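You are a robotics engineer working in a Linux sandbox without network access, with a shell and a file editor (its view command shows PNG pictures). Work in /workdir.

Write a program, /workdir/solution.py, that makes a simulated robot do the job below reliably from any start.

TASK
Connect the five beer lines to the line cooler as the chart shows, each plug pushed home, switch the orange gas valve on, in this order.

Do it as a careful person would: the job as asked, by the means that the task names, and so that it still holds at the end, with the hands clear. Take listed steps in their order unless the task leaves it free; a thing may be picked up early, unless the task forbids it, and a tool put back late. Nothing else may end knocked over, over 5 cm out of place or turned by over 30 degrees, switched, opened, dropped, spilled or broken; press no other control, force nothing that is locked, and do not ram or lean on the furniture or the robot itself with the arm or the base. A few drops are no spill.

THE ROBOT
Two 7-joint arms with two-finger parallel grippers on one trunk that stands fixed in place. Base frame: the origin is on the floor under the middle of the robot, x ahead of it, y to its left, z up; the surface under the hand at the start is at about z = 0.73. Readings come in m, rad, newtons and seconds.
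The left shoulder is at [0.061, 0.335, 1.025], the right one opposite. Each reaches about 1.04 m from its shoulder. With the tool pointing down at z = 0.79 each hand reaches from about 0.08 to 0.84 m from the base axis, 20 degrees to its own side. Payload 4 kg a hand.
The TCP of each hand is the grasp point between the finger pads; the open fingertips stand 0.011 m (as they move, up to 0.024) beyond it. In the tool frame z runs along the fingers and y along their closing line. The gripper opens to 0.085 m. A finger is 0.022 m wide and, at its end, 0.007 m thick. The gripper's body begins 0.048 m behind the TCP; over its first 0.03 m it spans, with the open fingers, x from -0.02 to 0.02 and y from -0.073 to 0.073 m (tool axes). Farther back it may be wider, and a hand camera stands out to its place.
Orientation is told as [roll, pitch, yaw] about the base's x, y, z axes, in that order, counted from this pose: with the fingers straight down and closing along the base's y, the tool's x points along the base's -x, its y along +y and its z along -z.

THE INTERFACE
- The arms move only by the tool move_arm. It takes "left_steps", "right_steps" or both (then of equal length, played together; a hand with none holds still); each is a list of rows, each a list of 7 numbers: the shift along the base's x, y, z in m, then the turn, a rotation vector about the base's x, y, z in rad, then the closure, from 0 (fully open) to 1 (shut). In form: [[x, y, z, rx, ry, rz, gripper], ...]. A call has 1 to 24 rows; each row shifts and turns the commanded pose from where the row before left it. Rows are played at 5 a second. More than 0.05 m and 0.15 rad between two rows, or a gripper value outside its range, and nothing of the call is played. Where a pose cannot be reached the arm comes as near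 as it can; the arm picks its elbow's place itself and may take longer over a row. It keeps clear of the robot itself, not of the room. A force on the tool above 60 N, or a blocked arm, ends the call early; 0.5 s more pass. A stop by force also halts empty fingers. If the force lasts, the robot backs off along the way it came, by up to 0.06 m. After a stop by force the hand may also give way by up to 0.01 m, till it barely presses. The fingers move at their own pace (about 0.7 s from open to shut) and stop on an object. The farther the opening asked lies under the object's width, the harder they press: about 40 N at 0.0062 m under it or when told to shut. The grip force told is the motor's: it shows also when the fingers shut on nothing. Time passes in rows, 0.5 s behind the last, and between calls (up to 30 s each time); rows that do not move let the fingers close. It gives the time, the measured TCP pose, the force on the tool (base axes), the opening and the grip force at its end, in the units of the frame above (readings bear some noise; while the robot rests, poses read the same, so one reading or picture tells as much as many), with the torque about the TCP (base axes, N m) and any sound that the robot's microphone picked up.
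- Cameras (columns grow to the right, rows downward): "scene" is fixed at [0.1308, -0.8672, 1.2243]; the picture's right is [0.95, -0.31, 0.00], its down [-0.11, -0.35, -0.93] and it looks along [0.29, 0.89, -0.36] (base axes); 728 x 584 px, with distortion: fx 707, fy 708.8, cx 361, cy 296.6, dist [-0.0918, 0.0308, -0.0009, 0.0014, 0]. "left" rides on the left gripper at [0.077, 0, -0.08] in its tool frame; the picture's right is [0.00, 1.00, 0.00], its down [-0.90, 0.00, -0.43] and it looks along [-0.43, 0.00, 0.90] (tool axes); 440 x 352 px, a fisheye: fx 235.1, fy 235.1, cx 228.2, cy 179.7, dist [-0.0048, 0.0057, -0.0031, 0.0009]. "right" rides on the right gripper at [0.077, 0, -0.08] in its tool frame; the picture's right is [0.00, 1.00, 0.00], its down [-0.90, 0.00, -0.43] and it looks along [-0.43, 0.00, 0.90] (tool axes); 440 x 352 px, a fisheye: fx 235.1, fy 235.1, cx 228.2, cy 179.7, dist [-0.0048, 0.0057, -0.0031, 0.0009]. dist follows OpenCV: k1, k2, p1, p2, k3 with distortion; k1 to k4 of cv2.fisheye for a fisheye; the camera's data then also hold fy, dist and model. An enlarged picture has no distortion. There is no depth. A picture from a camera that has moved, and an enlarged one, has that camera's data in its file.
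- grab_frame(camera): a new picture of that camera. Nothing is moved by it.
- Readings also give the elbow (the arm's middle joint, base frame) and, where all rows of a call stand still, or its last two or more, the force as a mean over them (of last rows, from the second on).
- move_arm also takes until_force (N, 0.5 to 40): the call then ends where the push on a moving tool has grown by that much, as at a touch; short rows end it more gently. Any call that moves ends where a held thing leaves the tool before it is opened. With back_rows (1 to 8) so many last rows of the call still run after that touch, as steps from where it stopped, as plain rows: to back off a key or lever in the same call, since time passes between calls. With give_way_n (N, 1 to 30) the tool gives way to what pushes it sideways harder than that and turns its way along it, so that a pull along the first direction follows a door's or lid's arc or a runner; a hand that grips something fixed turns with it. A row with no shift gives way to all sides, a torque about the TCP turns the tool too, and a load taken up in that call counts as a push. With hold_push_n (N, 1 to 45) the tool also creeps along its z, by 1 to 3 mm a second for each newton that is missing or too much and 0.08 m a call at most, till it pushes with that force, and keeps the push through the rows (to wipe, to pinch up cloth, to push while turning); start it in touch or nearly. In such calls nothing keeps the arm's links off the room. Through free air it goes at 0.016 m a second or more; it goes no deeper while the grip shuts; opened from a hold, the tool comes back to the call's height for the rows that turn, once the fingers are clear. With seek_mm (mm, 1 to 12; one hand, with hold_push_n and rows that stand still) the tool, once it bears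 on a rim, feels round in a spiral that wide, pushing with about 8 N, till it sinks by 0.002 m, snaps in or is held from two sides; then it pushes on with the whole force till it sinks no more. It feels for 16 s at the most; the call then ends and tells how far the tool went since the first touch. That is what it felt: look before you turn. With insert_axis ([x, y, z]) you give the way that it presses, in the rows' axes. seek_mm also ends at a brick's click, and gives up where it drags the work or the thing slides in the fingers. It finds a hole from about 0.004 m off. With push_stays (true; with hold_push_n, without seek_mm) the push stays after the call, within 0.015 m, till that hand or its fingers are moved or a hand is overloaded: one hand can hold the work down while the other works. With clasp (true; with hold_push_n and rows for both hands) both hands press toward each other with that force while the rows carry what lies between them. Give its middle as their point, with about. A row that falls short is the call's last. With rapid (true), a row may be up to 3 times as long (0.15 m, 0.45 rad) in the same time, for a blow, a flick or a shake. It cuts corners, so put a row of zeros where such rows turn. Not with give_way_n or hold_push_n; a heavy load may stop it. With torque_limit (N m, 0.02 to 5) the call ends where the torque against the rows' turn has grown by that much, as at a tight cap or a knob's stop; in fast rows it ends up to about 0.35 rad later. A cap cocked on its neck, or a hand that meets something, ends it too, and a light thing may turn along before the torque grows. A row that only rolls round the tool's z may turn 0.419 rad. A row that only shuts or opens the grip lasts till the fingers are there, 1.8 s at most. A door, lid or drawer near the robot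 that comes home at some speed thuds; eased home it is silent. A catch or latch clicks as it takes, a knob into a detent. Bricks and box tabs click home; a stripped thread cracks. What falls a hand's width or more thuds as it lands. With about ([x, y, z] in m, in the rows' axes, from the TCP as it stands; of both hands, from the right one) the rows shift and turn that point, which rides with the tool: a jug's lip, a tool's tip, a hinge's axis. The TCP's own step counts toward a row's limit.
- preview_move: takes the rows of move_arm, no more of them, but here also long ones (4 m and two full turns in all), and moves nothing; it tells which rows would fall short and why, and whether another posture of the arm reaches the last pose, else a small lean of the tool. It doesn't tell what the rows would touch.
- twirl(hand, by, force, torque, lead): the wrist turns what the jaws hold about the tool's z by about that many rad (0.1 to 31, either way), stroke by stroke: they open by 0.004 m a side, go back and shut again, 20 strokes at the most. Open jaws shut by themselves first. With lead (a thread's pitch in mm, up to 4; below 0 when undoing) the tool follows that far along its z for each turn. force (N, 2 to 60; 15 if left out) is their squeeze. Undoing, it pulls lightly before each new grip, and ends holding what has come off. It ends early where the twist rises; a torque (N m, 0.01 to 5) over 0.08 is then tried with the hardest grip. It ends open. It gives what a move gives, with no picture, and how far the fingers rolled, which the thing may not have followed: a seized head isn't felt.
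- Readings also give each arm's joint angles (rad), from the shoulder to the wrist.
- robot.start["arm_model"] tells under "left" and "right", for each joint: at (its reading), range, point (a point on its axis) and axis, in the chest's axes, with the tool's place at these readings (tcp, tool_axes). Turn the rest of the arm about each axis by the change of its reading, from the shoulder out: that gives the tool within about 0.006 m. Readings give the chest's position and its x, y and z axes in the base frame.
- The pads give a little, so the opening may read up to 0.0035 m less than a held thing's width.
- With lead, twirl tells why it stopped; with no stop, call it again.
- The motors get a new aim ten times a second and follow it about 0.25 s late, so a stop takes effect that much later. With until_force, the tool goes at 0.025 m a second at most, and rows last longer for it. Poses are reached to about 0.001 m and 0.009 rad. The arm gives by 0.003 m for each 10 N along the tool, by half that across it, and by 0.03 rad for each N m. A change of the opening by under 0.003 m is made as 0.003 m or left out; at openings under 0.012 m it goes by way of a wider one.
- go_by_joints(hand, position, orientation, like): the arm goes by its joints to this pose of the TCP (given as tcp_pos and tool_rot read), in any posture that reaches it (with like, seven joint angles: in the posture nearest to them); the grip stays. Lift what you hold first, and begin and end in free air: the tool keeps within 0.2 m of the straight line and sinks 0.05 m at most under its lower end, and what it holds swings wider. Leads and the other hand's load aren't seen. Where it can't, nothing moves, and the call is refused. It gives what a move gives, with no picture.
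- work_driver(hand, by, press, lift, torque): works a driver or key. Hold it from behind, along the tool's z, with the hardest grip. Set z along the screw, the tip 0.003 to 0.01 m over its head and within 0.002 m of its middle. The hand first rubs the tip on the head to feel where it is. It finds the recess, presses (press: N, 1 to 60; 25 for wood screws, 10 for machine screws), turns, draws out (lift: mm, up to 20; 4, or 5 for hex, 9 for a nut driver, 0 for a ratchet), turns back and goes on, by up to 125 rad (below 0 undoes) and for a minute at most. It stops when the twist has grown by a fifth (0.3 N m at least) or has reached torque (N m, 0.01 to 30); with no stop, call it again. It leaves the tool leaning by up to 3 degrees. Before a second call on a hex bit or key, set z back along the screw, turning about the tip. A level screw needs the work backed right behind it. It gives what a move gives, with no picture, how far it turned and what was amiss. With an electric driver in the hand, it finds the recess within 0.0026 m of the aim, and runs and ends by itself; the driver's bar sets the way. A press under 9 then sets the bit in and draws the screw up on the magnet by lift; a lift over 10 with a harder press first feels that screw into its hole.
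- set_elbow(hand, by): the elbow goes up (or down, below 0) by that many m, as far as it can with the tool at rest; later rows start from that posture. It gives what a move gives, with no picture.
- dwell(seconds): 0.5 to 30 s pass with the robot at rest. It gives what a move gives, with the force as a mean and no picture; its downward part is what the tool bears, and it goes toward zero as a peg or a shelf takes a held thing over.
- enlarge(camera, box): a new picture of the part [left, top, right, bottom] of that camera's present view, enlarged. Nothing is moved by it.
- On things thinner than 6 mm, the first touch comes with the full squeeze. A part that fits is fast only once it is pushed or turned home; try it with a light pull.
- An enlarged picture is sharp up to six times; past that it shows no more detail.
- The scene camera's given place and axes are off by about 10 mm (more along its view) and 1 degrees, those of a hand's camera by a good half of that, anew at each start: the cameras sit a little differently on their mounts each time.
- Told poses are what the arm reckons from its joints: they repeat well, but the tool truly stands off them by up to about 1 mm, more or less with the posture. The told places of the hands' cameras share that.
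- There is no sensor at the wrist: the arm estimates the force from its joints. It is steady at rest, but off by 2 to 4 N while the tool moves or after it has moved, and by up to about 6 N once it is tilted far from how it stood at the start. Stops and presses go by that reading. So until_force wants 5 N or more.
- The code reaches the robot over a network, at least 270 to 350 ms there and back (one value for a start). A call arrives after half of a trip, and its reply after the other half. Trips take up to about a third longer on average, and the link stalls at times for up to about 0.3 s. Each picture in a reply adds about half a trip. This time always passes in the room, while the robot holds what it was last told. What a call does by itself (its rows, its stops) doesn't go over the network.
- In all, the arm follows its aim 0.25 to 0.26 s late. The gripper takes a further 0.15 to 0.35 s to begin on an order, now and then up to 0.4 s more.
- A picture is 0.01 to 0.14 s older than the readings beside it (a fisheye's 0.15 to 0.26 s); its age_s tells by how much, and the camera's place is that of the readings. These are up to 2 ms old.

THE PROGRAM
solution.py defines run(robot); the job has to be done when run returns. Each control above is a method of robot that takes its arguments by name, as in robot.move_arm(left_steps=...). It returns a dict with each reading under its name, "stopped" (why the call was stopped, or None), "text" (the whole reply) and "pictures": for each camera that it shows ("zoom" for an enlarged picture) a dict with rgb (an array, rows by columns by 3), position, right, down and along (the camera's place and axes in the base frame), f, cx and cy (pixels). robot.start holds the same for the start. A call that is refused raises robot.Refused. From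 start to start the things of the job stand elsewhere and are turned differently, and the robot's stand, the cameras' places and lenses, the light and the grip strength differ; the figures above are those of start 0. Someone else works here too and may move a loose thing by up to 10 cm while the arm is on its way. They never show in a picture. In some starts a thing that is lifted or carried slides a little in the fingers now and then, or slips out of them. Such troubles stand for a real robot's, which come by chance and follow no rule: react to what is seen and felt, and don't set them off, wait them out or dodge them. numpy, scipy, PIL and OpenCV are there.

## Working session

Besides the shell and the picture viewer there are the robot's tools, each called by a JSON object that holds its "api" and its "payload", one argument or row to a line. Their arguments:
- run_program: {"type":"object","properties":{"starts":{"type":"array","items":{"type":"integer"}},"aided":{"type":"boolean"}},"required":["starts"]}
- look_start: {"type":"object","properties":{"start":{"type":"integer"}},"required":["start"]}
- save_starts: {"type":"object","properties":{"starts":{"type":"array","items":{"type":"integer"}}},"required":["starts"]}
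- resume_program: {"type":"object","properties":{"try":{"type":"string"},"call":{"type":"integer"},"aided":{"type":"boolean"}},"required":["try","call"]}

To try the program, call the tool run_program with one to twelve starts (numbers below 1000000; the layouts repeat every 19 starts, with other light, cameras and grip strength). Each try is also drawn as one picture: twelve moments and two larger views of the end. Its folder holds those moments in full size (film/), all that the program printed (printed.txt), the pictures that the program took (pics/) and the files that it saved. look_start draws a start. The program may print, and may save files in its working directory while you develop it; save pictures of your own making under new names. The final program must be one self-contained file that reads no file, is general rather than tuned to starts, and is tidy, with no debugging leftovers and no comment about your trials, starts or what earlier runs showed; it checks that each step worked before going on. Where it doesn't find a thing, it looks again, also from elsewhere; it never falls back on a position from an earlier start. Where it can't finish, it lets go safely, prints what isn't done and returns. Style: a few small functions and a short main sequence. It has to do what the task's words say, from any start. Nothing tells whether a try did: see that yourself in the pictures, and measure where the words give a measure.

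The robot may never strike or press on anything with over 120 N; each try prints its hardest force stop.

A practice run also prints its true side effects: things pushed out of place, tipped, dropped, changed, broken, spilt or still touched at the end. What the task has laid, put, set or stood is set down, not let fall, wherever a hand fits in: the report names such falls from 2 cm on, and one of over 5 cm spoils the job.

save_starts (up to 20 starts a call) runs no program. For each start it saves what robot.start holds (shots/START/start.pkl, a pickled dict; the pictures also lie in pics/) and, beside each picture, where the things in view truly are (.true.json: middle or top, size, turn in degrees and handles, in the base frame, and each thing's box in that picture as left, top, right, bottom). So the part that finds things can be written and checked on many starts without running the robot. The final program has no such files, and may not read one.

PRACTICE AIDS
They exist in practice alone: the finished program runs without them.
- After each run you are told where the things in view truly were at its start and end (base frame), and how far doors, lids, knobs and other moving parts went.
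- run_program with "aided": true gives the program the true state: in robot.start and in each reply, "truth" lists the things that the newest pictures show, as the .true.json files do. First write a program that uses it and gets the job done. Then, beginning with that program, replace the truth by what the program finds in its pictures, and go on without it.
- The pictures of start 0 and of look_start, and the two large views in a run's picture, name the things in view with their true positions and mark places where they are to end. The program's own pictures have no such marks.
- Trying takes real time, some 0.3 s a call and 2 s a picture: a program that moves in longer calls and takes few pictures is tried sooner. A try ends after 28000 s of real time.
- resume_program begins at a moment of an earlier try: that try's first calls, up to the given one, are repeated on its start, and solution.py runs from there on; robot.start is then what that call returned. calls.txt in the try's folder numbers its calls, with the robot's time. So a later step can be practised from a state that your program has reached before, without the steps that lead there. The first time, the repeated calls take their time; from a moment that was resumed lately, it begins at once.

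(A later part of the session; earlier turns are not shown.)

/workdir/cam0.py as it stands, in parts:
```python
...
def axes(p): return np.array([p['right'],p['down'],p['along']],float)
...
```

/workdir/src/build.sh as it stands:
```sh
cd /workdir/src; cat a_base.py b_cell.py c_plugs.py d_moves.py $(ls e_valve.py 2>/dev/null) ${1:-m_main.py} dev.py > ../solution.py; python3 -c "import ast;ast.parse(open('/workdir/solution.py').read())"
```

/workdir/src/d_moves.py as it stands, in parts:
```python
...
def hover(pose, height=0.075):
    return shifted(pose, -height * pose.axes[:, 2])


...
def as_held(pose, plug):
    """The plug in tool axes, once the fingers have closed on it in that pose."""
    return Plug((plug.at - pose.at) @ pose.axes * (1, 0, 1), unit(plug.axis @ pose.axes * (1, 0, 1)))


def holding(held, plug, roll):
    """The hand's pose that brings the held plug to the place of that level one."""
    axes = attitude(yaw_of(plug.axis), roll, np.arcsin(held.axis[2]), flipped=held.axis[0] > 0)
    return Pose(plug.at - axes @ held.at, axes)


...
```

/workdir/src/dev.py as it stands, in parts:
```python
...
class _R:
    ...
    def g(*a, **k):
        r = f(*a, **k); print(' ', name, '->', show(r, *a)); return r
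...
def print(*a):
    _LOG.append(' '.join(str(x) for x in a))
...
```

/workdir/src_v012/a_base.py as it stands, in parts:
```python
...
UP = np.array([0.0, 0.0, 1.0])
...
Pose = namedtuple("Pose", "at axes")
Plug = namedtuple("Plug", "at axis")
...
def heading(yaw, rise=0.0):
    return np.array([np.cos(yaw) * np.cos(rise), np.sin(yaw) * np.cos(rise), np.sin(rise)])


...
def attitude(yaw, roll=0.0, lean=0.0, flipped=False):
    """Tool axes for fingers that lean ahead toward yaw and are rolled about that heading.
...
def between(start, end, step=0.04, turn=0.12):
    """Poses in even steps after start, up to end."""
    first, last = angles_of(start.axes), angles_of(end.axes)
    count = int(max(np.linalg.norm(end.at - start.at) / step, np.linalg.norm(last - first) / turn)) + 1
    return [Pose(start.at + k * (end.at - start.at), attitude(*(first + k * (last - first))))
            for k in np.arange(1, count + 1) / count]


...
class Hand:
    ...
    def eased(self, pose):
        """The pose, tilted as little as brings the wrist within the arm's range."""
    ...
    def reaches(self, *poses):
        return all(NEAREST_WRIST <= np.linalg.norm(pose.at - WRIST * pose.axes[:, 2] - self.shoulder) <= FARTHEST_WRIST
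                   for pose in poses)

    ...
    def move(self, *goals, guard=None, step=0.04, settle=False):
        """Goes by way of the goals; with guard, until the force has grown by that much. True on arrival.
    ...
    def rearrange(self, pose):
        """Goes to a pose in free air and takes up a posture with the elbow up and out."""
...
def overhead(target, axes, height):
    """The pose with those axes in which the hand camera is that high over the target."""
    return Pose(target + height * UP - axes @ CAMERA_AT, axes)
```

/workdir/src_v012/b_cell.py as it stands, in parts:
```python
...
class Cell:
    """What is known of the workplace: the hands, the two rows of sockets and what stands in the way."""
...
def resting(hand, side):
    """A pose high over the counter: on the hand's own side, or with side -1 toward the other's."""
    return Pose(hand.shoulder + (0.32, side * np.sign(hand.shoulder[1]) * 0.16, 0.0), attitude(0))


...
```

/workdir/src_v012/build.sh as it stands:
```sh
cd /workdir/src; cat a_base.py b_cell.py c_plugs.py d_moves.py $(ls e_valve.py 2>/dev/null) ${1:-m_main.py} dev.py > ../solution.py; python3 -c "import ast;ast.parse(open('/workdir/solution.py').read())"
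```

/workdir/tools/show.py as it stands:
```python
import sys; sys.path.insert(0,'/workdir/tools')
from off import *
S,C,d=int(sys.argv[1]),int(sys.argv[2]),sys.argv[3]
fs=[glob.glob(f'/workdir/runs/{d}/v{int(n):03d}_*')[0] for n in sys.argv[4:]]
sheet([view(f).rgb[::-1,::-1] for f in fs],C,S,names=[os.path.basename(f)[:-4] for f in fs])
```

View /workdir/v/b.png

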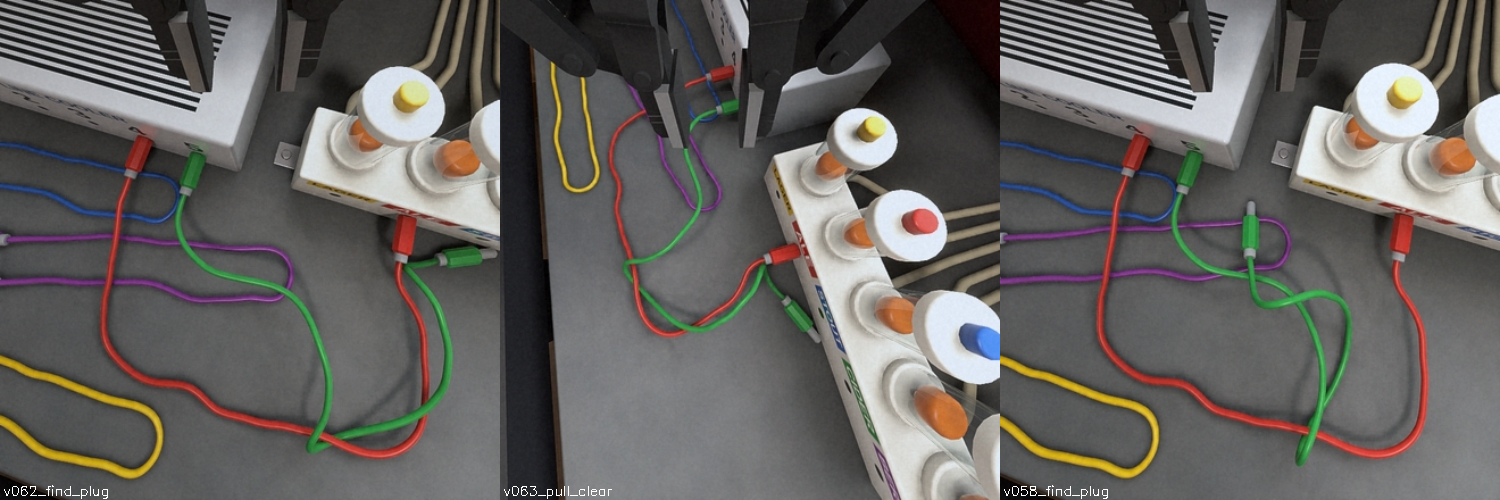

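View /workdir/v/a.png

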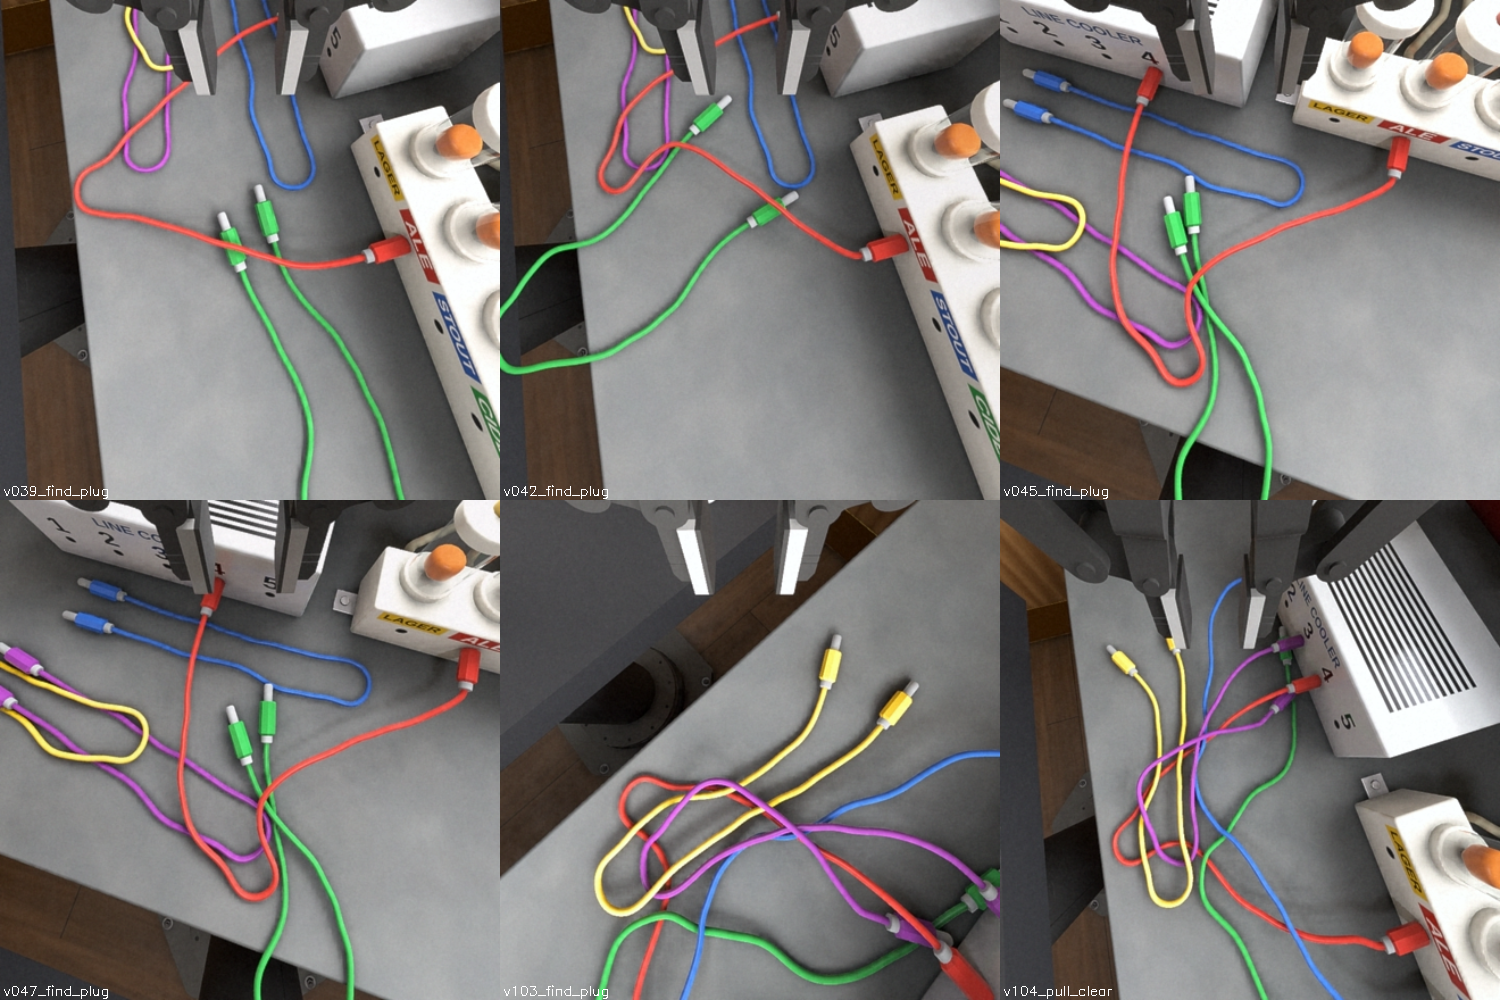

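```bash
cd /workdir; sed -n 160,176p runs/014_start3/log.txt | cut -c1-330; ls runs/014_start3/film; cat > solution.py <<'EOF'
import numpy as np
from PIL import Image
def run(robot):
    r = robot.start
    print(r['left_tcp_pos'], r['left_wrist_force'], r['left_ft_torque'])
    for cam in ('left', 'scene', 'right'):
        Image.fromarray(robot.grab_frame(camera=cam)['pictures'][cam]['rgb']).save(f'x_{cam}.png')
    for step in [(0,0,0),(0,-.003,0),(0,.003,0),(0,.004,0),(0,.004,0),(0,.004,0),(0.01,0,0),(0.01,0,0)]:
        r = robot.move_arm(left_steps=[[*step,0,0,0,1],[0,0,0,0,0,0,1],[0,0,0,0,0,0,1]])
        print(step, r['left_tcp_pos'], r['left_wrist_force'], r['left_ft_torque'], r['left_joint angles'], r['stopped'])
EOF
```

```text
MISFIT2 0.048
  close_in -> [ 0.3909 -0.0052  0.7377] yaw 96 rise -0.3 err [-0.6  0.8 -0.3] tilt 90 grasp [1.67 0.   0.34]
WAYS [(0.06, -0.024, 0.0, 0.024), (0.08, -0.024, 0.0, 0.019), (0.09, -0.036, 0.0, 0.024), (0.11, -0.036, 0.0, 0.019)]
   m114 237.1 seize l n5 [ 0.3965 -0.0584  0.8108] [1.67 0.   0.35] e [ 0.3 -0.3 -0. ] F [ 1.4 -3.1  0.2] 0.0236 sw 0.26   
   m115 241.3 seize l n17 [ 0.3942 -0.0388  0.7567] [1.68 0.   0.35] e [-0.  0. -0.] F [ 0.1 -2.4  0.5] 0.0236 sw 0.25   
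   m116 243.1 seize l n1 [ 0.392  -0.0151  0.7574] [1.68 0.   0.35] e [ 0.1 -0.2  0.2] F [ 0.1 -4.3 -0.3] 0.0236 sw 0.25   
   m117 244.9 seize l n3 [ 0.3919 -0.0155  0.7574] [1.68 0.   0.35] e [ 0.  -0.6  0.2] F [-0.1 -4.1 -0.4] 0.0148 sw 0.25   
  seize -> True
  PIC v041_take_plug call 118
MISFIT [np.float64(0.04), np.float64(0.038), np.float64(0.043)]
SLID [-0.3  0.2 -0.1] err [-0.9  0.5  0.5] tilt 90
  measure_held -> [-0.0028  0.0002  0.0221] lean 0.355 d [0.3 0.2 0. ] 0.003 err [-0.9  0.5  0.5] tilt 90
   m119 257.8 carry l n24 [0.4303 0.1256 0.8057] [-0.02 -0.02  0.35] e [-29.3 -14.2  15.7] F [ 1.  -7.9 -1.9] 0.0148 sw 0.22 [ 0.4  0.6 -0.4  2.2  1.4  0.4  1.2] stopped in row 22 (left hand): the force on the tool changed by as much as was asked; the  
   m120 260.6 lay_down l n2 [0.3832 0.1209 0.8073] [-0.03 -0.03  0.36] e [ 2.9 -4.6  1.6] F [  6.9 -13.9  -4.5] 0.0148 sw 0.21   
   m121 263.4 lay_down l n2 [0.3837 0.1216 0.7601] [-0.03 -0.03  0.36] e [ 3.4 -3.9  2.9] F [  5.6 -11.9   1.5] 0.0148 sw 0.29   
   m122 266.7 let_go l n3 [0.3868 0.1173 0.7624] [-0.04 -0.03  0.37] e [ 6.5 -8.2  5.2] F [ 4.1 -5.3 -1.8] 0.0412 sw 0.29   
   m123 268.5 let_go l n4 [0.3626 0.1295 0.8034] [-0.01 -0.02  0.35] e [-0.5  2.6 -0.7] F [ 1.1 -0.9 -1.8] 0.0403 sw 0.2   
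00_0s.png
01_38s.png
02_92s.png
03_142s.png
04_210s.png
05_343s.png
06_483s.png
07_750s.png
08_876s.png
09_1026s.png
10_1261s.png
11_1409s.png
```

{"api": "resume_program", "payload": {
  "try": "014_start3",
  "call": 119,
  "aided": true
}}

```text
start 3: the program ran to its end; ended at 271 s after 11 calls; force stops 0; side effects: cider line a is still touched; ale line is still touched; picture: runs/015_start3/film.png
truly, at the start (base frame, m): yellow line middle [0.37, 0.308, 0.735]; yellow plug middle [0.334, 0.452, 0.737], turned -158.0 degrees; yellow plug middle [0.367, 0.467, 0.737], turned 146.0 degrees; red line middle [0.35, -0.092, 0.733]; red plug middle [0.298, 0.057, 0.737], turned 19.0 degrees; red plug middle [0.336, 0.065, 0.738], turned 132.0 degrees; blue line middle [0.47, 0.154, 0.733]; blue plug middle [0.461, 0.312, 0.737], turned 170.0 degrees; blue plug middle [0.497, 0.309, 0.737], turned 2.0 degrees; green line middle [0.434, -0.15, 0.733]; green plug middle [0.39, -0.002, 0.737], turned 179.0 degrees; green plug middle [0.426, 0.001, 0.737], turned 8.0 degrees; purple line middle [0.354, 0.207, 0.733]; purple plug middle [0.372, 0.364, 0.737], turned 161.0 degrees; purple plug middle [0.407, 0.355, 0.737], turned -10.0 degrees; orange gas valve middle [0.422, -0.311, 0.784], turned to 0.0 degrees (shut 0.0, open 90.0)
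truly, at the end (base frame, m): yellow line middle [0.37, 0.313, 0.735]; yellow plug middle [0.334, 0.455, 0.738], turned -164.0 degrees; yellow plug middle [0.366, 0.471, 0.738], turned 28.0 degrees; red line middle [0.434, 0.129, 0.769]; red plug middle [0.517, 0.19, 0.77], turned 67.0 degrees; red plug middle [0.517, -0.039, 0.77], turned 96.0 degrees; blue line middle [0.47, 0.154, 0.733]; blue plug middle [0.461, 0.312, 0.737], turned 169.0 degrees; blue plug middle [0.497, 0.309, 0.737], turned 2.0 degrees; green line middle [0.324, 0.018, 0.744]; green plug middle [0.465, 0.134, 0.787], turned -76.0 degrees; green plug middle [0.431, 0.018, 0.738], turned -26.0 degrees; purple line middle [0.354, 0.207, 0.733]; purple plug middle [0.372, 0.364, 0.737], turned 159.0 degrees; purple plug middle [0.407, 0.355, 0.737], turned -10.0 degrees; orange gas valve middle [0.422, -0.311, 0.784], turned to 0.0 degrees (shut 0.0, open 90.0)
truly, parts that move: orange gas valve turns from 0 (shut) to 90 (open) degrees: 0 at the start, 0 to 0 on the way, 0 at the end
[0.4303, 0.1256, 0.8056] [1.0, -7.9, -1.9] [0.25, 0.0, 0.03]
(0, 0, 0) [0.4303, 0.1257, 0.8057] [0.8, -7.8, -2.0] [0.26, -0.05, 0.01] [0.358, 0.567, -0.372, 2.222, 1.395, 0.389, 1.194] None
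(0, -0.003, 0) [0.4298, 0.1242, 0.8059] [-0.3, -4.1, -1.4] [0.07, -0.07, 0.04] [0.363, 0.569, -0.375, 2.218, 1.382, 0.398, 1.196] None
(0, 0.003, 0) [0.4297, 0.1255, 0.8058] [0.0, -7.2, -1.8] [0.21, -0.13, 0.03] [0.36, 0.567, -0.374, 2.224, 1.395, 0.391, 1.19] None
(0, 0.004, 0) [0.4292, 0.1273, 0.8063] [1.7, -9.9, -2.7] [0.1, -0.12, -0.04] [0.354, 0.562, -0.37, 2.231, 1.408, 0.379, 1.187] None
(0, 0.004, 0) [0.4301, 0.1289, 0.8064] [2.9, -13.7, -2.5] [0.1, -0.01, -0.13] [0.346, 0.559, -0.367, 2.234, 1.421, 0.368, 1.187] None
(0, 0.004, 0) [0.4306, 0.1306, 0.8063] [2.8, -15.9, -3.8] [-0.08, -0.05, -0.43] [0.34, 0.557, -0.361, 2.239, 1.44, 0.358, 1.18] None
(0.01, 0, 0) [0.4393, 0.1317, 0.806] [2.2, -14.5, -2.9] [-0.26, -0.13, -0.27] [0.321, 0.567, -0.367, 2.218, 1.407, 0.361, 1.232] None
(0.01, 0, 0) [0.4492, 0.1348, 0.8061] [1.3, -9.6, -3.1] [-0.15, -0.05, -0.23] [0.298, 0.576, -0.375, 2.192, 1.365, 0.372, 1.292] None
```

```bash
cd /workdir; python3 -c "
from PIL import Image
a=[Image.open(f'runs/015_start3/x_{c}.png') for c in ('left','scene')]
a[0]=a[0].rotate(180).resize((730,584))
o=Image.new('RGB',(1458,584)); o.paste(a[0],(0,0)); o.paste(a[1],(730,0)); o.save('v/a.png')"
```

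```text
(no output)
```

View /workdir/v/a.png

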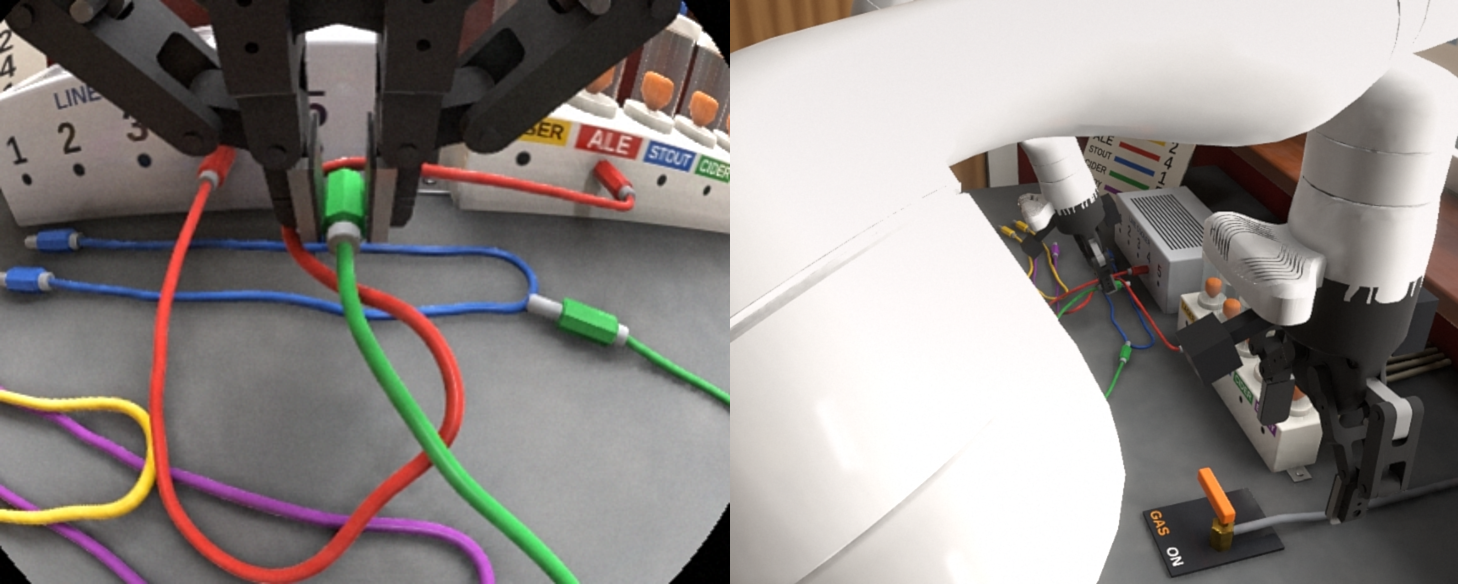

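```bash
cd /workdir/src; cp -r /workdir/src /workdir/src_v014; cat > m_test.py <<'EOF'


def run(robot):
    import time
    c = Cell(robot); hand = c.left
    hand.rearrange(resting(hand, -1)); c.right.rearrange(resting(c.right, -1)); c.right.move(Pose(c.right.shoulder + (0.25, -0.3, 0), attitude(0)))
    def preview(goals):
        rows, aim = [], hand.aim
        for start, end in zip([hand.aim] + goals, goals):
            for pose in between(start, end, 1, 0.9):
                pose = hand.eased(pose)
                rows.append([float(v) for v in (*(pose.at - aim.at), *Rotation.from_matrix(pose.axes @ aim.axes.T).as_rotvec(), 0.7)]); aim = pose
        return len(rows), robot.preview_move(left_steps=rows[:24])
    shown = 0
    for flipped, yaws in ((False, (-1.95, -1.6, -1.2, -0.8, 2.4, 3.1, 3.6)), (True, (-2.4, -1.6, -1.0))):
      for y in (-0.28, -0.15, 0, 0.15, 0.3, 0.42):
        line = ''
        for x in (0.28, 0.42):
            for yaw in yaws:
                ax = attitude(yaw, 0, 0.35, flipped); g = Pose(np.array([x, y, 0.7375]) - 0.02 * ax[:, 2], ax)
                held = as_held(g, Plug(np.array([x, y, 0.7375]), heading(yaw)))
                top = overhead(g.at * (1, 1, 0) + 0.73 * UP, attitude(1.3, lean=-0.15), 0.3)
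                goals = [top, hover(g), g, holding(held, Plug(np.array([x, y, .785]), heading(0)), 0), holding(held, Plug(np.array([0.44, -0.16, .785]), heading(0)), 0), holding(held, Plug(np.array([0.54, -0.16, .77]), heading(0)), 0)]
                t = time.time(); n, r = preview(goals)
                bad = 'short' in r['text'] and 'no row' not in r['text'].lower()
                line += ('r' if not hand.reaches(g, hover(g)) else '') + str(len(r['text'])) + ' '
                if shown < 7 and (shown < 2 or len(r['text']) > 120): shown += 1; _b.print(n, list(r), x, y, yaw, r['text'])
            line += '| '
        _b.print(flipped, y, line)
EOF
sh build.sh m_test.py
```

```text
(no output)
```

{"api": "run_program", "payload": {
  "starts": [0],
  "aided": true
}}

```text
start 0: the program ran to its end; ended at 58 s after 123 calls; force stops 0; side effects: none; picture: runs/016_start0/film.png
truly, at the start (base frame, m): yellow line middle [0.392, 0.254, 0.733]; yellow plug middle [0.349, 0.398, 0.737], turned -154.0 degrees; yellow plug middle [0.382, 0.412, 0.737], turned 28.0 degrees; red line middle [0.312, -0.253, 0.728]; red plug middle [0.38, -0.111, 0.737], turned -34.0 degrees; red plug middle [0.41, -0.131, 0.737], turned -33.0 degrees; blue line middle [0.494, 0.179, 0.734]; blue plug middle [0.509, 0.333, 0.737], turned 166.0 degrees; blue plug middle [0.543, 0.33, 0.737], turned 163.0 degrees; green line middle [0.463, -0.182, 0.733]; green plug middle [0.469, -0.024, 0.739], turned 115.0 degrees; green plug middle [0.511, -0.031, 0.737], turned -4.0 degrees; purple line middle [0.474, 0.11, 0.735]; purple plug middle [0.427, 0.265, 0.737], turned -166.0 degrees; purple plug middle [0.46, 0.262, 0.738], turned -59.0 degrees; orange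 gas valve middle [0.472, -0.361, 0.784], turned to 0.0 degrees (shut 0.0, open 90.0)
truly, at the end (base frame, m): yellow line middle [0.392, 0.254, 0.733]; yellow plug middle [0.349, 0.398, 0.737], turned -154.0 degrees; yellow plug middle [0.382, 0.412, 0.737], turned 28.0 degrees; red line middle [0.312, -0.253, 0.728]; red plug middle [0.38, -0.111, 0.737], turned -34.0 degrees; red plug middle [0.41, -0.131, 0.737], turned -33.0 degrees; blue line middle [0.494, 0.179, 0.734]; blue plug middle [0.509, 0.333, 0.737], turned 166.0 degrees; blue plug middle [0.543, 0.33, 0.737], turned 163.0 degrees; green line middle [0.463, -0.182, 0.733]; green plug middle [0.469, -0.024, 0.739], turned 115.0 degrees; green plug middle [0.511, -0.031, 0.737], turned -4.0 degrees; purple line middle [0.474, 0.11, 0.735]; purple plug middle [0.427, 0.265, 0.737], turned -166.0 degrees; purple plug middle [0.46, 0.262, 0.738], turned -59.0 degrees; orange gas valve middle [0.472, -0.361, 0.784], turned to 0.0 degrees (shut 0.0, open 90.0)
truly, parts that move: orange gas valve turns from 0 (shut) to 90 (open) degrees: 0 at the start, 0 to 0 on the way, 0 at the end
12 ['stopped', 'text', 'left hand would fall short', 'truth', 'pictures'] 0.28 -0.28 -1.95 left hand would fall short: row 6, 7 (row 6: joint 7 at its end (1 is at the shoulder); short by 0.004 m and 0.105 rad; another posture of the arm reaches the last pose)
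11 ['stopped', 'text', 'every row is in reach', 'truth', 'pictures'] 0.28 -0.28 -1.6 every row is in reach
12 ['stopped', 'text', 'left hand would fall short', 'truth', 'pictures'] 0.42 -0.28 -1.95 left hand would fall short: row 6, 7, 8 (row 6: joint 7 at its end (1 is at the shoulder); short by 0.016 m and 0.454 rad; another posture of the arm reaches the last pose)
11 ['stopped', 'text', 'left hand would fall short', 'truth', 'pictures'] 0.42 -0.28 -1.6 left hand would fall short: row 7 (row 7: joint 7 at its end (1 is at the shoulder); short by 0.073 m and 0.035 rad; another posture of the arm reaches the last pose)
False -0.28 169 21 21 21 r21 r21 21 | 172 166 21 21 r21 r21 r21 | 
12 ['stopped', 'text', 'left hand would fall short', 'truth', 'pictures'] 0.42 -0.15 -1.95 left hand would fall short: row 6, 7, 8 (row 6: joint 7 at its end (1 is at the shoulder); short by 0.012 m and 0.349 rad; another posture of the arm reaches the last pose)
False -0.15 21 21 21 21 21 21 21 | 172 21 21 21 r21 21 21 | 
12 ['stopped', 'text', 'left hand would fall short', 'truth', 'pictures'] 0.42 0 -1.95 left hand would fall short: row 6, 7, 8 (row 6: joint 7 at its end (1 is at the shoulder); short by 0.012 m and 0.349 rad; another posture of the arm reaches the last pose)
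False 0 21 21 21 21 21 21 21 | 172 21 21 21 21 21 21 | 
12 ['stopped', 'text', 'left hand would fall short', 'truth', 'pictures'] 0.28 0.15 -1.95 left hand would fall short: row 7 (row 7: joint 6, 7 at its end (1 is at the shoulder); short by 0.029 m and 0.0 rad; another posture of the arm reaches the last pose)
False 0.15 167 r21 r21 r21 21 21 21 | 175 175 21 21 21 21 21 | 
False 0.3 175 r172 r21 r166 21 21 21 | 174 175 167 21 21 21 21 | 
False 0.42 185 179 178 r166 169 168 172 | 180 174 175 21 21 21 21 | 
True -0.28 21 21 21 | 21 21 21 | 
True -0.15 21 21 21 | 21 21 21 | 
True 0 21 21 21 | 21 21 21 | 
True 0.15 21 r21 r21 | 21 21 21 | 
True 0.3 166 r166 r21 | 21 21 21 | 
True 0.42 166 166 r166 | 21 21 21 | 

takes 0 rims 0 heard []
```

```bash
cd /workdir; awk '/PIC v075_/{f=1} f{print} /PIC v079_/{exit}' runs/014_start18/log.txt | cut -c1-230 | grep -v "^MISFIT2\|^WAYS"; cat tools/detect.py; python3 tools/show.py 500 3 014_start18 68 72 79 105 111 118
```

```text
  PIC v075_find_plug call 291
  find_plug -> [0.3437 0.2962 0.7364] yaw 70 rise 0.0 err [-0.6  0.9 -0.6] tilt 90
   m292 697.6 close_in l n9 [0.331  0.2629 0.8257] [1.22 0.   0.34] e [-0.4  0.2 -0.2] F [-1.  -1.2  0.9] 0.0243 sw -0.45 [-2.  -0.6 -2.3  2.3 -0.2  0.5  1.7]  
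  PIC v076_close_in call 293
  close_in -> [0.3436 0.2961 0.737 ] yaw 70 rise -1.3 err [-0.7  0.8 -0.1] tilt 90 grasp [1.22 0.   0.33]
   m294 700.4 seize l n5 [0.3342 0.2703 0.8099] [1.23 0.   0.33] e [0.  0.3 0. ] F [-1.3 -2.4  1.5] 0.0195 sw -0.43   
   m295 704.4 seize l n16 [0.3406 0.2873 0.7563] [1.23 0.   0.33] e [ 0.1 -0.1  0.9] F [-2.6 -2.   6.1] 0.0192 sw -0.36   
   m296 706.7 seize l n3 [0.3408 0.2871 0.7564] [1.22 0.   0.33] e [ 0.3 -0.3  1. ] F [-2.1 -1.4  4.5] 0.0147 sw -0.36   
  seize -> True
  PIC v077_take_plug call 297
MISFIT [np.float64(0.076), np.float64(0.075), np.float64(0.083)]
SLID [-0.6  0.4  0.1] err [-0.9  0.2 -1. ] tilt 90
  measure_held -> [-0.0022  0.0004  0.0211] lean 0.340 d [ 0.5  0.4 -0.3] -0.010 err [-0.9  0.2 -1. ] tilt 90
   m299 739.7 carry l n33 [ 0.411  -0.3178  0.7878] [-0.   -0.1   0.35] e [-0.1 -0.1 -0.1] F [-3.4  0.8  0.8] 0.0147 sw -0.49 [-1.8 -1.2 -2.6  0.9 -0.2  0.9  2.1]  
  PIC v078_plug_in call 300
MISFIT [np.float64(0.193), np.float64(0.157), np.float64(0.065)]
SLID [-10.6  -0.4   2.7] err [-10.9  -0.7   2.7] tilt 125
  measure_held -> None
HOLE [0. 0. 0.] None
   m301 743.1 lay_down l n2 [ 0.3614 -0.3176  0.7881] [-0.   -0.1   0.35] e [0.4 0.4 0.3] F [-0.6  0.6 -0.3] 0.0147 sw -0.5   
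   m302 745.5 lay_down l n1 [ 0.3646 -0.3196  0.7656] [-0.   -0.11  0.36] e [ 3.6 -1.6  9.7] F [-1.4  0.5  2.5] 0.0147 sw -0.48  stopped in row 1 (left hand): the force on the tool changed by as much as was asked; the c 
   m303 747.5 let_go l n3 [ 0.3638 -0.3194  0.7652] [-0.   -0.11  0.36] e [-0.8  0.2 -0.4] F [-1.8 -0.1  1. ] 0.0403 sw -0.48   
   m304 749.1 let_go l n4 [ 0.3461 -0.314   0.8118] [-0.   -0.11  0.36] e [-1.   0.4 -0.3] F [-2.   0.5  0.1] 0.0403 sw -0.48   
   m305 754.6 look_down l n21 [0.4059 0.3143 0.946 ] [ 0.3   0.   -0.15] e [ 1.  -1.   0.2] F [-0.3 -0.9 -0.2] 0.0237 sw -0.19   
  PIC v079_find_plug call 306
import sys,time; sys.path.insert(0,'/workdir/tools'); sys.path.insert(0,'/workdir')
from off import *
import off
from t7 import fake_cell
def cell_of(d):
    for f in sorted(glob.glob(d+'/v*valve*.pkl')+glob.glob(d+'/v*handle*.pkl')):
        T=view(f).d['truth']
        if T and any('valve' in x['name'] for x in T): return fake_cell(T)
if __name__=='__main__':
  good=[];bad=[]
  for r in sys.argv[2:]:
    d='/workdir/runs/'+r; c=cell_of(d)
    for f in sorted(glob.glob(d+'/v*'+sys.argv[1]+'*.pkl')):
        v=view(f); T=v.d['truth']; out=[]
        for col in COLOURS:
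            DBG.clear(); ps=spot_plugs(c,v,col)
            tr=[np.array(x['centre']) for x in T if x['name']==col+' plug' and x['centre'][2]<0.755]
            hit=set()
            for _,p,sc,m in DBG:
                e=[np.linalg.norm((p.at+.005*p.axis-x)[:2]) for x in tr] or [1]; k=int(np.argmin(e)); q=sc-2*m
                if e[k]<.008:
                    hit.add(k); good.append(q)
                    if q<0.8 or e[k]>.003: out.append(f'{col} weak {sc:.2f} {m:.2f} e{1000*e[k]:.1f}')
                else:
                    bad.append(q)
                    if q>0.6: out.append(f'{col} FALSE {sc:.2f} {m:.2f} {p.at[:2]} e{1000*e[k]:.0f}')
            for k,x in enumerate(tr):
                px=v.project(x)
                if k not in hit and 30<px[0]<410 and 20<px[1]<v.rgb.shape[0]-20 and (v.rays(px)@v.tool_axes)[0]<-0.08 and np.abs(x-v.origin)[:2].max()<.3: out.append(f'{col} MISS {px.round()}')
        if out: print(r,v.name,out)
  print('good',len(good),np.percentile(good,[0,2,5,25,50]),'bad',len(bad),np.percentile(bad or [0],[50,90,100]))
```

View /workdir/v/a.png

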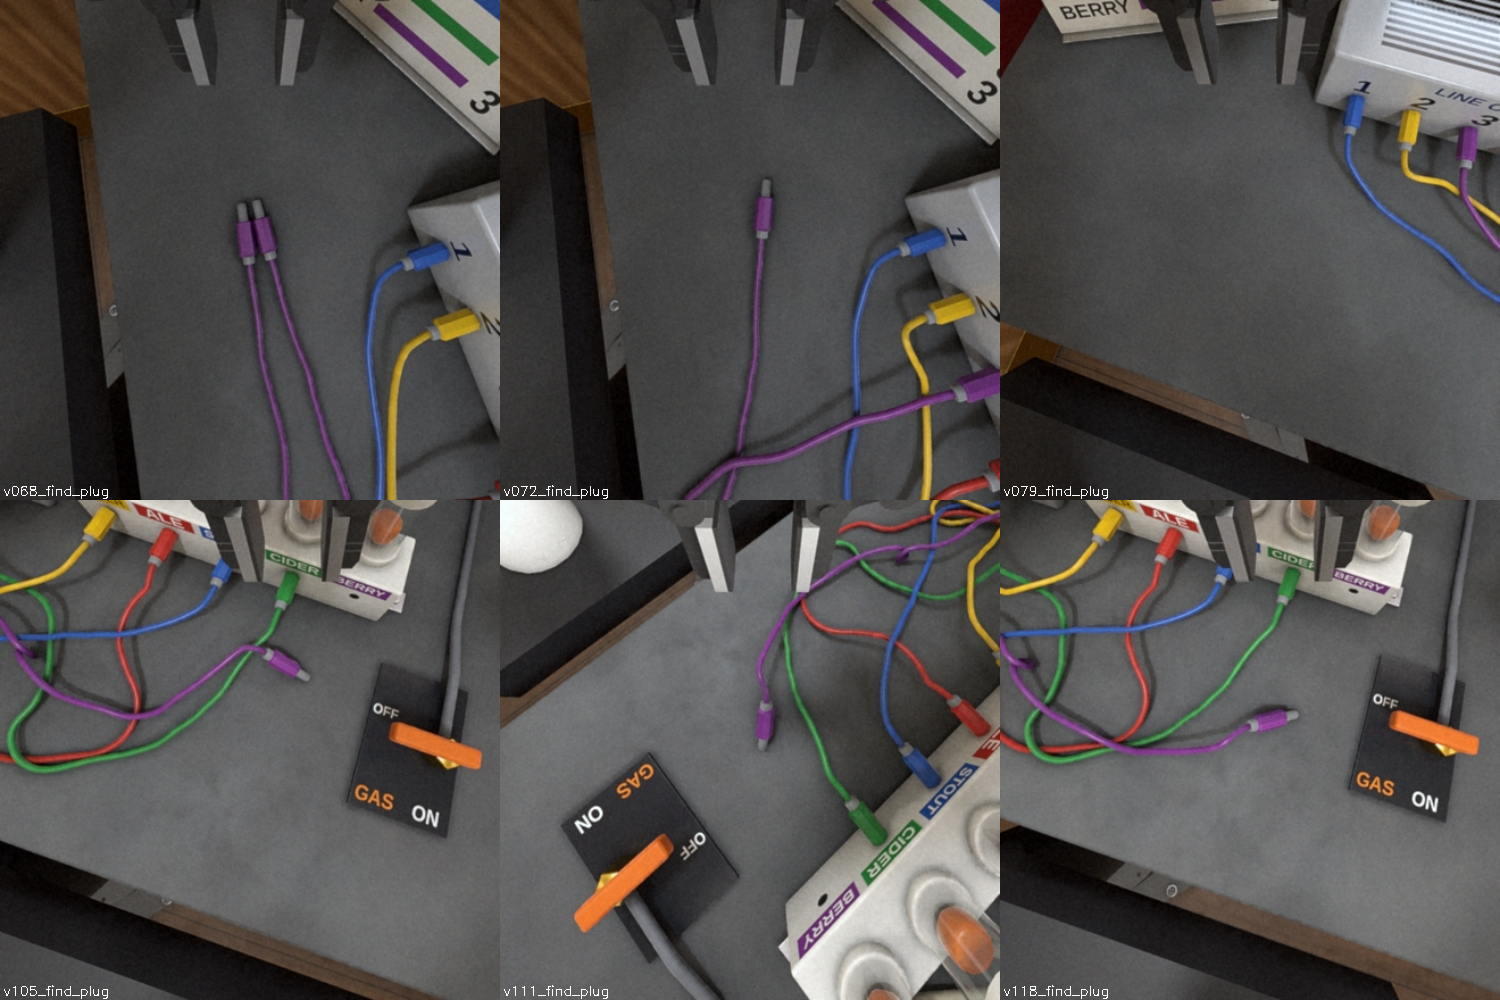

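```bash
cd /workdir; for r in 008_start0 009_start0 010_start0 010_start8 011_start0 011_start8 012_start0 012_start12 012_start15 012_start18 012_start3 012_start5 014_start0 014_start5 014_start11 014_start18; do echo "## $r"; python3 tools/digest.py $r 2>/dev/null | awk '/^=== SOCKET/{printf "\n%s %s:", $3, $4; n=0; next} /^ v/{n++; if(n==1) printf " %s %s", $2, $3; else printf " +"}' | sed 's/looks) //' | tr '\n' '|' | cut -c1-600; echo; done
```

```text
## 008_start0

## 009_start0

## 010_start0

## 010_start8

## 011_start0
|red -0.09: 0.407,-0.135 y57|red 0.139: 0.430,-0.056 y7|green -0.21: 0.509,-0.036 y79|green 0.089: 0.460,-0.019 y49 + + + + + + +

## 011_start8
|red 0.01: 0.242,-0.020 y96|red 0.239: 0.310,0.082 y94 +|green -0.11: 0.398,-0.005 y96|green 0.189: 0.364,-0.006 y94|yellow 0.07: 0.297,0.332 y97|yellow 0.339: 0.311,0.378 y91|purple -0.17: 0.362,0.488 y67|purple 0.289: 0.319,0.290|blue -0.05: 0.472,0.489 y76|blue 0.389: 0.386,0.315 + + + + + + +

## 012_start0
|red 0.138: 0.377,-0.115 y57|red -0.09: 0.401,-0.176 y-68 + + + + + + +

## 012_start12
|red 0.239: 0.281,0.079 y96|red 0.009: 0.295,-0.034 y-75 +|green 0.189: 0.422,0.095 y76|green -0.11: 0.496,0.097 y20|yellow 0.339: 0.306,0.333 y106|yellow 0.069: 0.420,0.305 y25|purple 0.289: 0.383,0.456 y58|purple -0.17: 0.364,0.493 y44 +|blue 0.389: 0.455,0.464 y87|blue -0.05: 0.491,0.462 y51

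## 012_start15
|red 0.191: 0.270,-0.077 y96|red -0.03: 0.310,-0.068 y-68 +|green 0.141: 0.344,0.004 y83|green -0.15: 0.384,0.018 y53|blue 0.341: 0.402,0.281 y102|blue -0.09:

## 012_start18
|red 0.090: 0.258,-0.174 y120|red -0.13: 0.344,-0.084 y-4|green 0.040: 0.367,-0.120 y69|green -0.25: 0.435,-0.102 y-32|blue 0.240: 0.384,0.229 y59|blue -0.19:

## 012_start3
|red 0.190: 0.299,0.053 y103|red -0.03: 0.322,0.069 y45 + + +|green 0.140: 0.393,-0.003 y95|green -0.15: 0.430,0.013 y66|blue 0.340: 0.460,0.307 y87|blue -0.09:

## 012_start5
|red 0.189: 0.270,0.014 y75|red -0.04: 0.446,0.132 y18|green 0.139: 0.412,0.023 y99|green -0.16:

## 014_start0
|red 0.138: 0.377,-0.115 y57|red -0.09: 0.400,-0.177 y-69|green 0.088: 0.468,-0.030 y82 + + + + + + + + + + +

## 014_start5
|red 0.189: 0.270,0.014 y74|red -0.04: 0.447,0.130 y18|green 0.139: 0.412,0.023 y99 + + +|green -0.16: 0.451,0.025 y40|yellow 0.289: 0.247,0.354 y146|yellow 0.019: 0.270,0.445 y76 +|purple 0.239: 0.333,0.394 y79|purple -0.22: 0.373,0.417 y82|blue 0.339: 0.381,0.321 y87|blue -0.10: 0.360,0.221 y115

## 014_start11
|red 0.240: 0.251,-0.020 y163|red 0.010: 0.327,0.000 y-46 +|green 0.190: 0.422,0.068 y93 + + + + + + + + + + +|green -0.10: 0.351,0.053 y-88|purple 0.290: 0.406,0.346 y90 + + + + + + + + + + +

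## 014_start18
|red 0.090: 0.258,-0.175 y120|red -0.13: 0.341,-0.094 y-8|green 0.040: 0.368,-0.120 y68|green -0.25: 0.437,-0.101 y-32|blue 0.240: 0.384,0.229 y58|blue -0.19: 0.456,0.247 + + +|yellow 0.190: 0.232,0.238 y115 +|yellow -0.07: 0.260,0.282 y124|purple 0.140: 0.326,0.290 y81|purple -0.31: 0.345,0.296 y69 + + + + + + + + + + +
```

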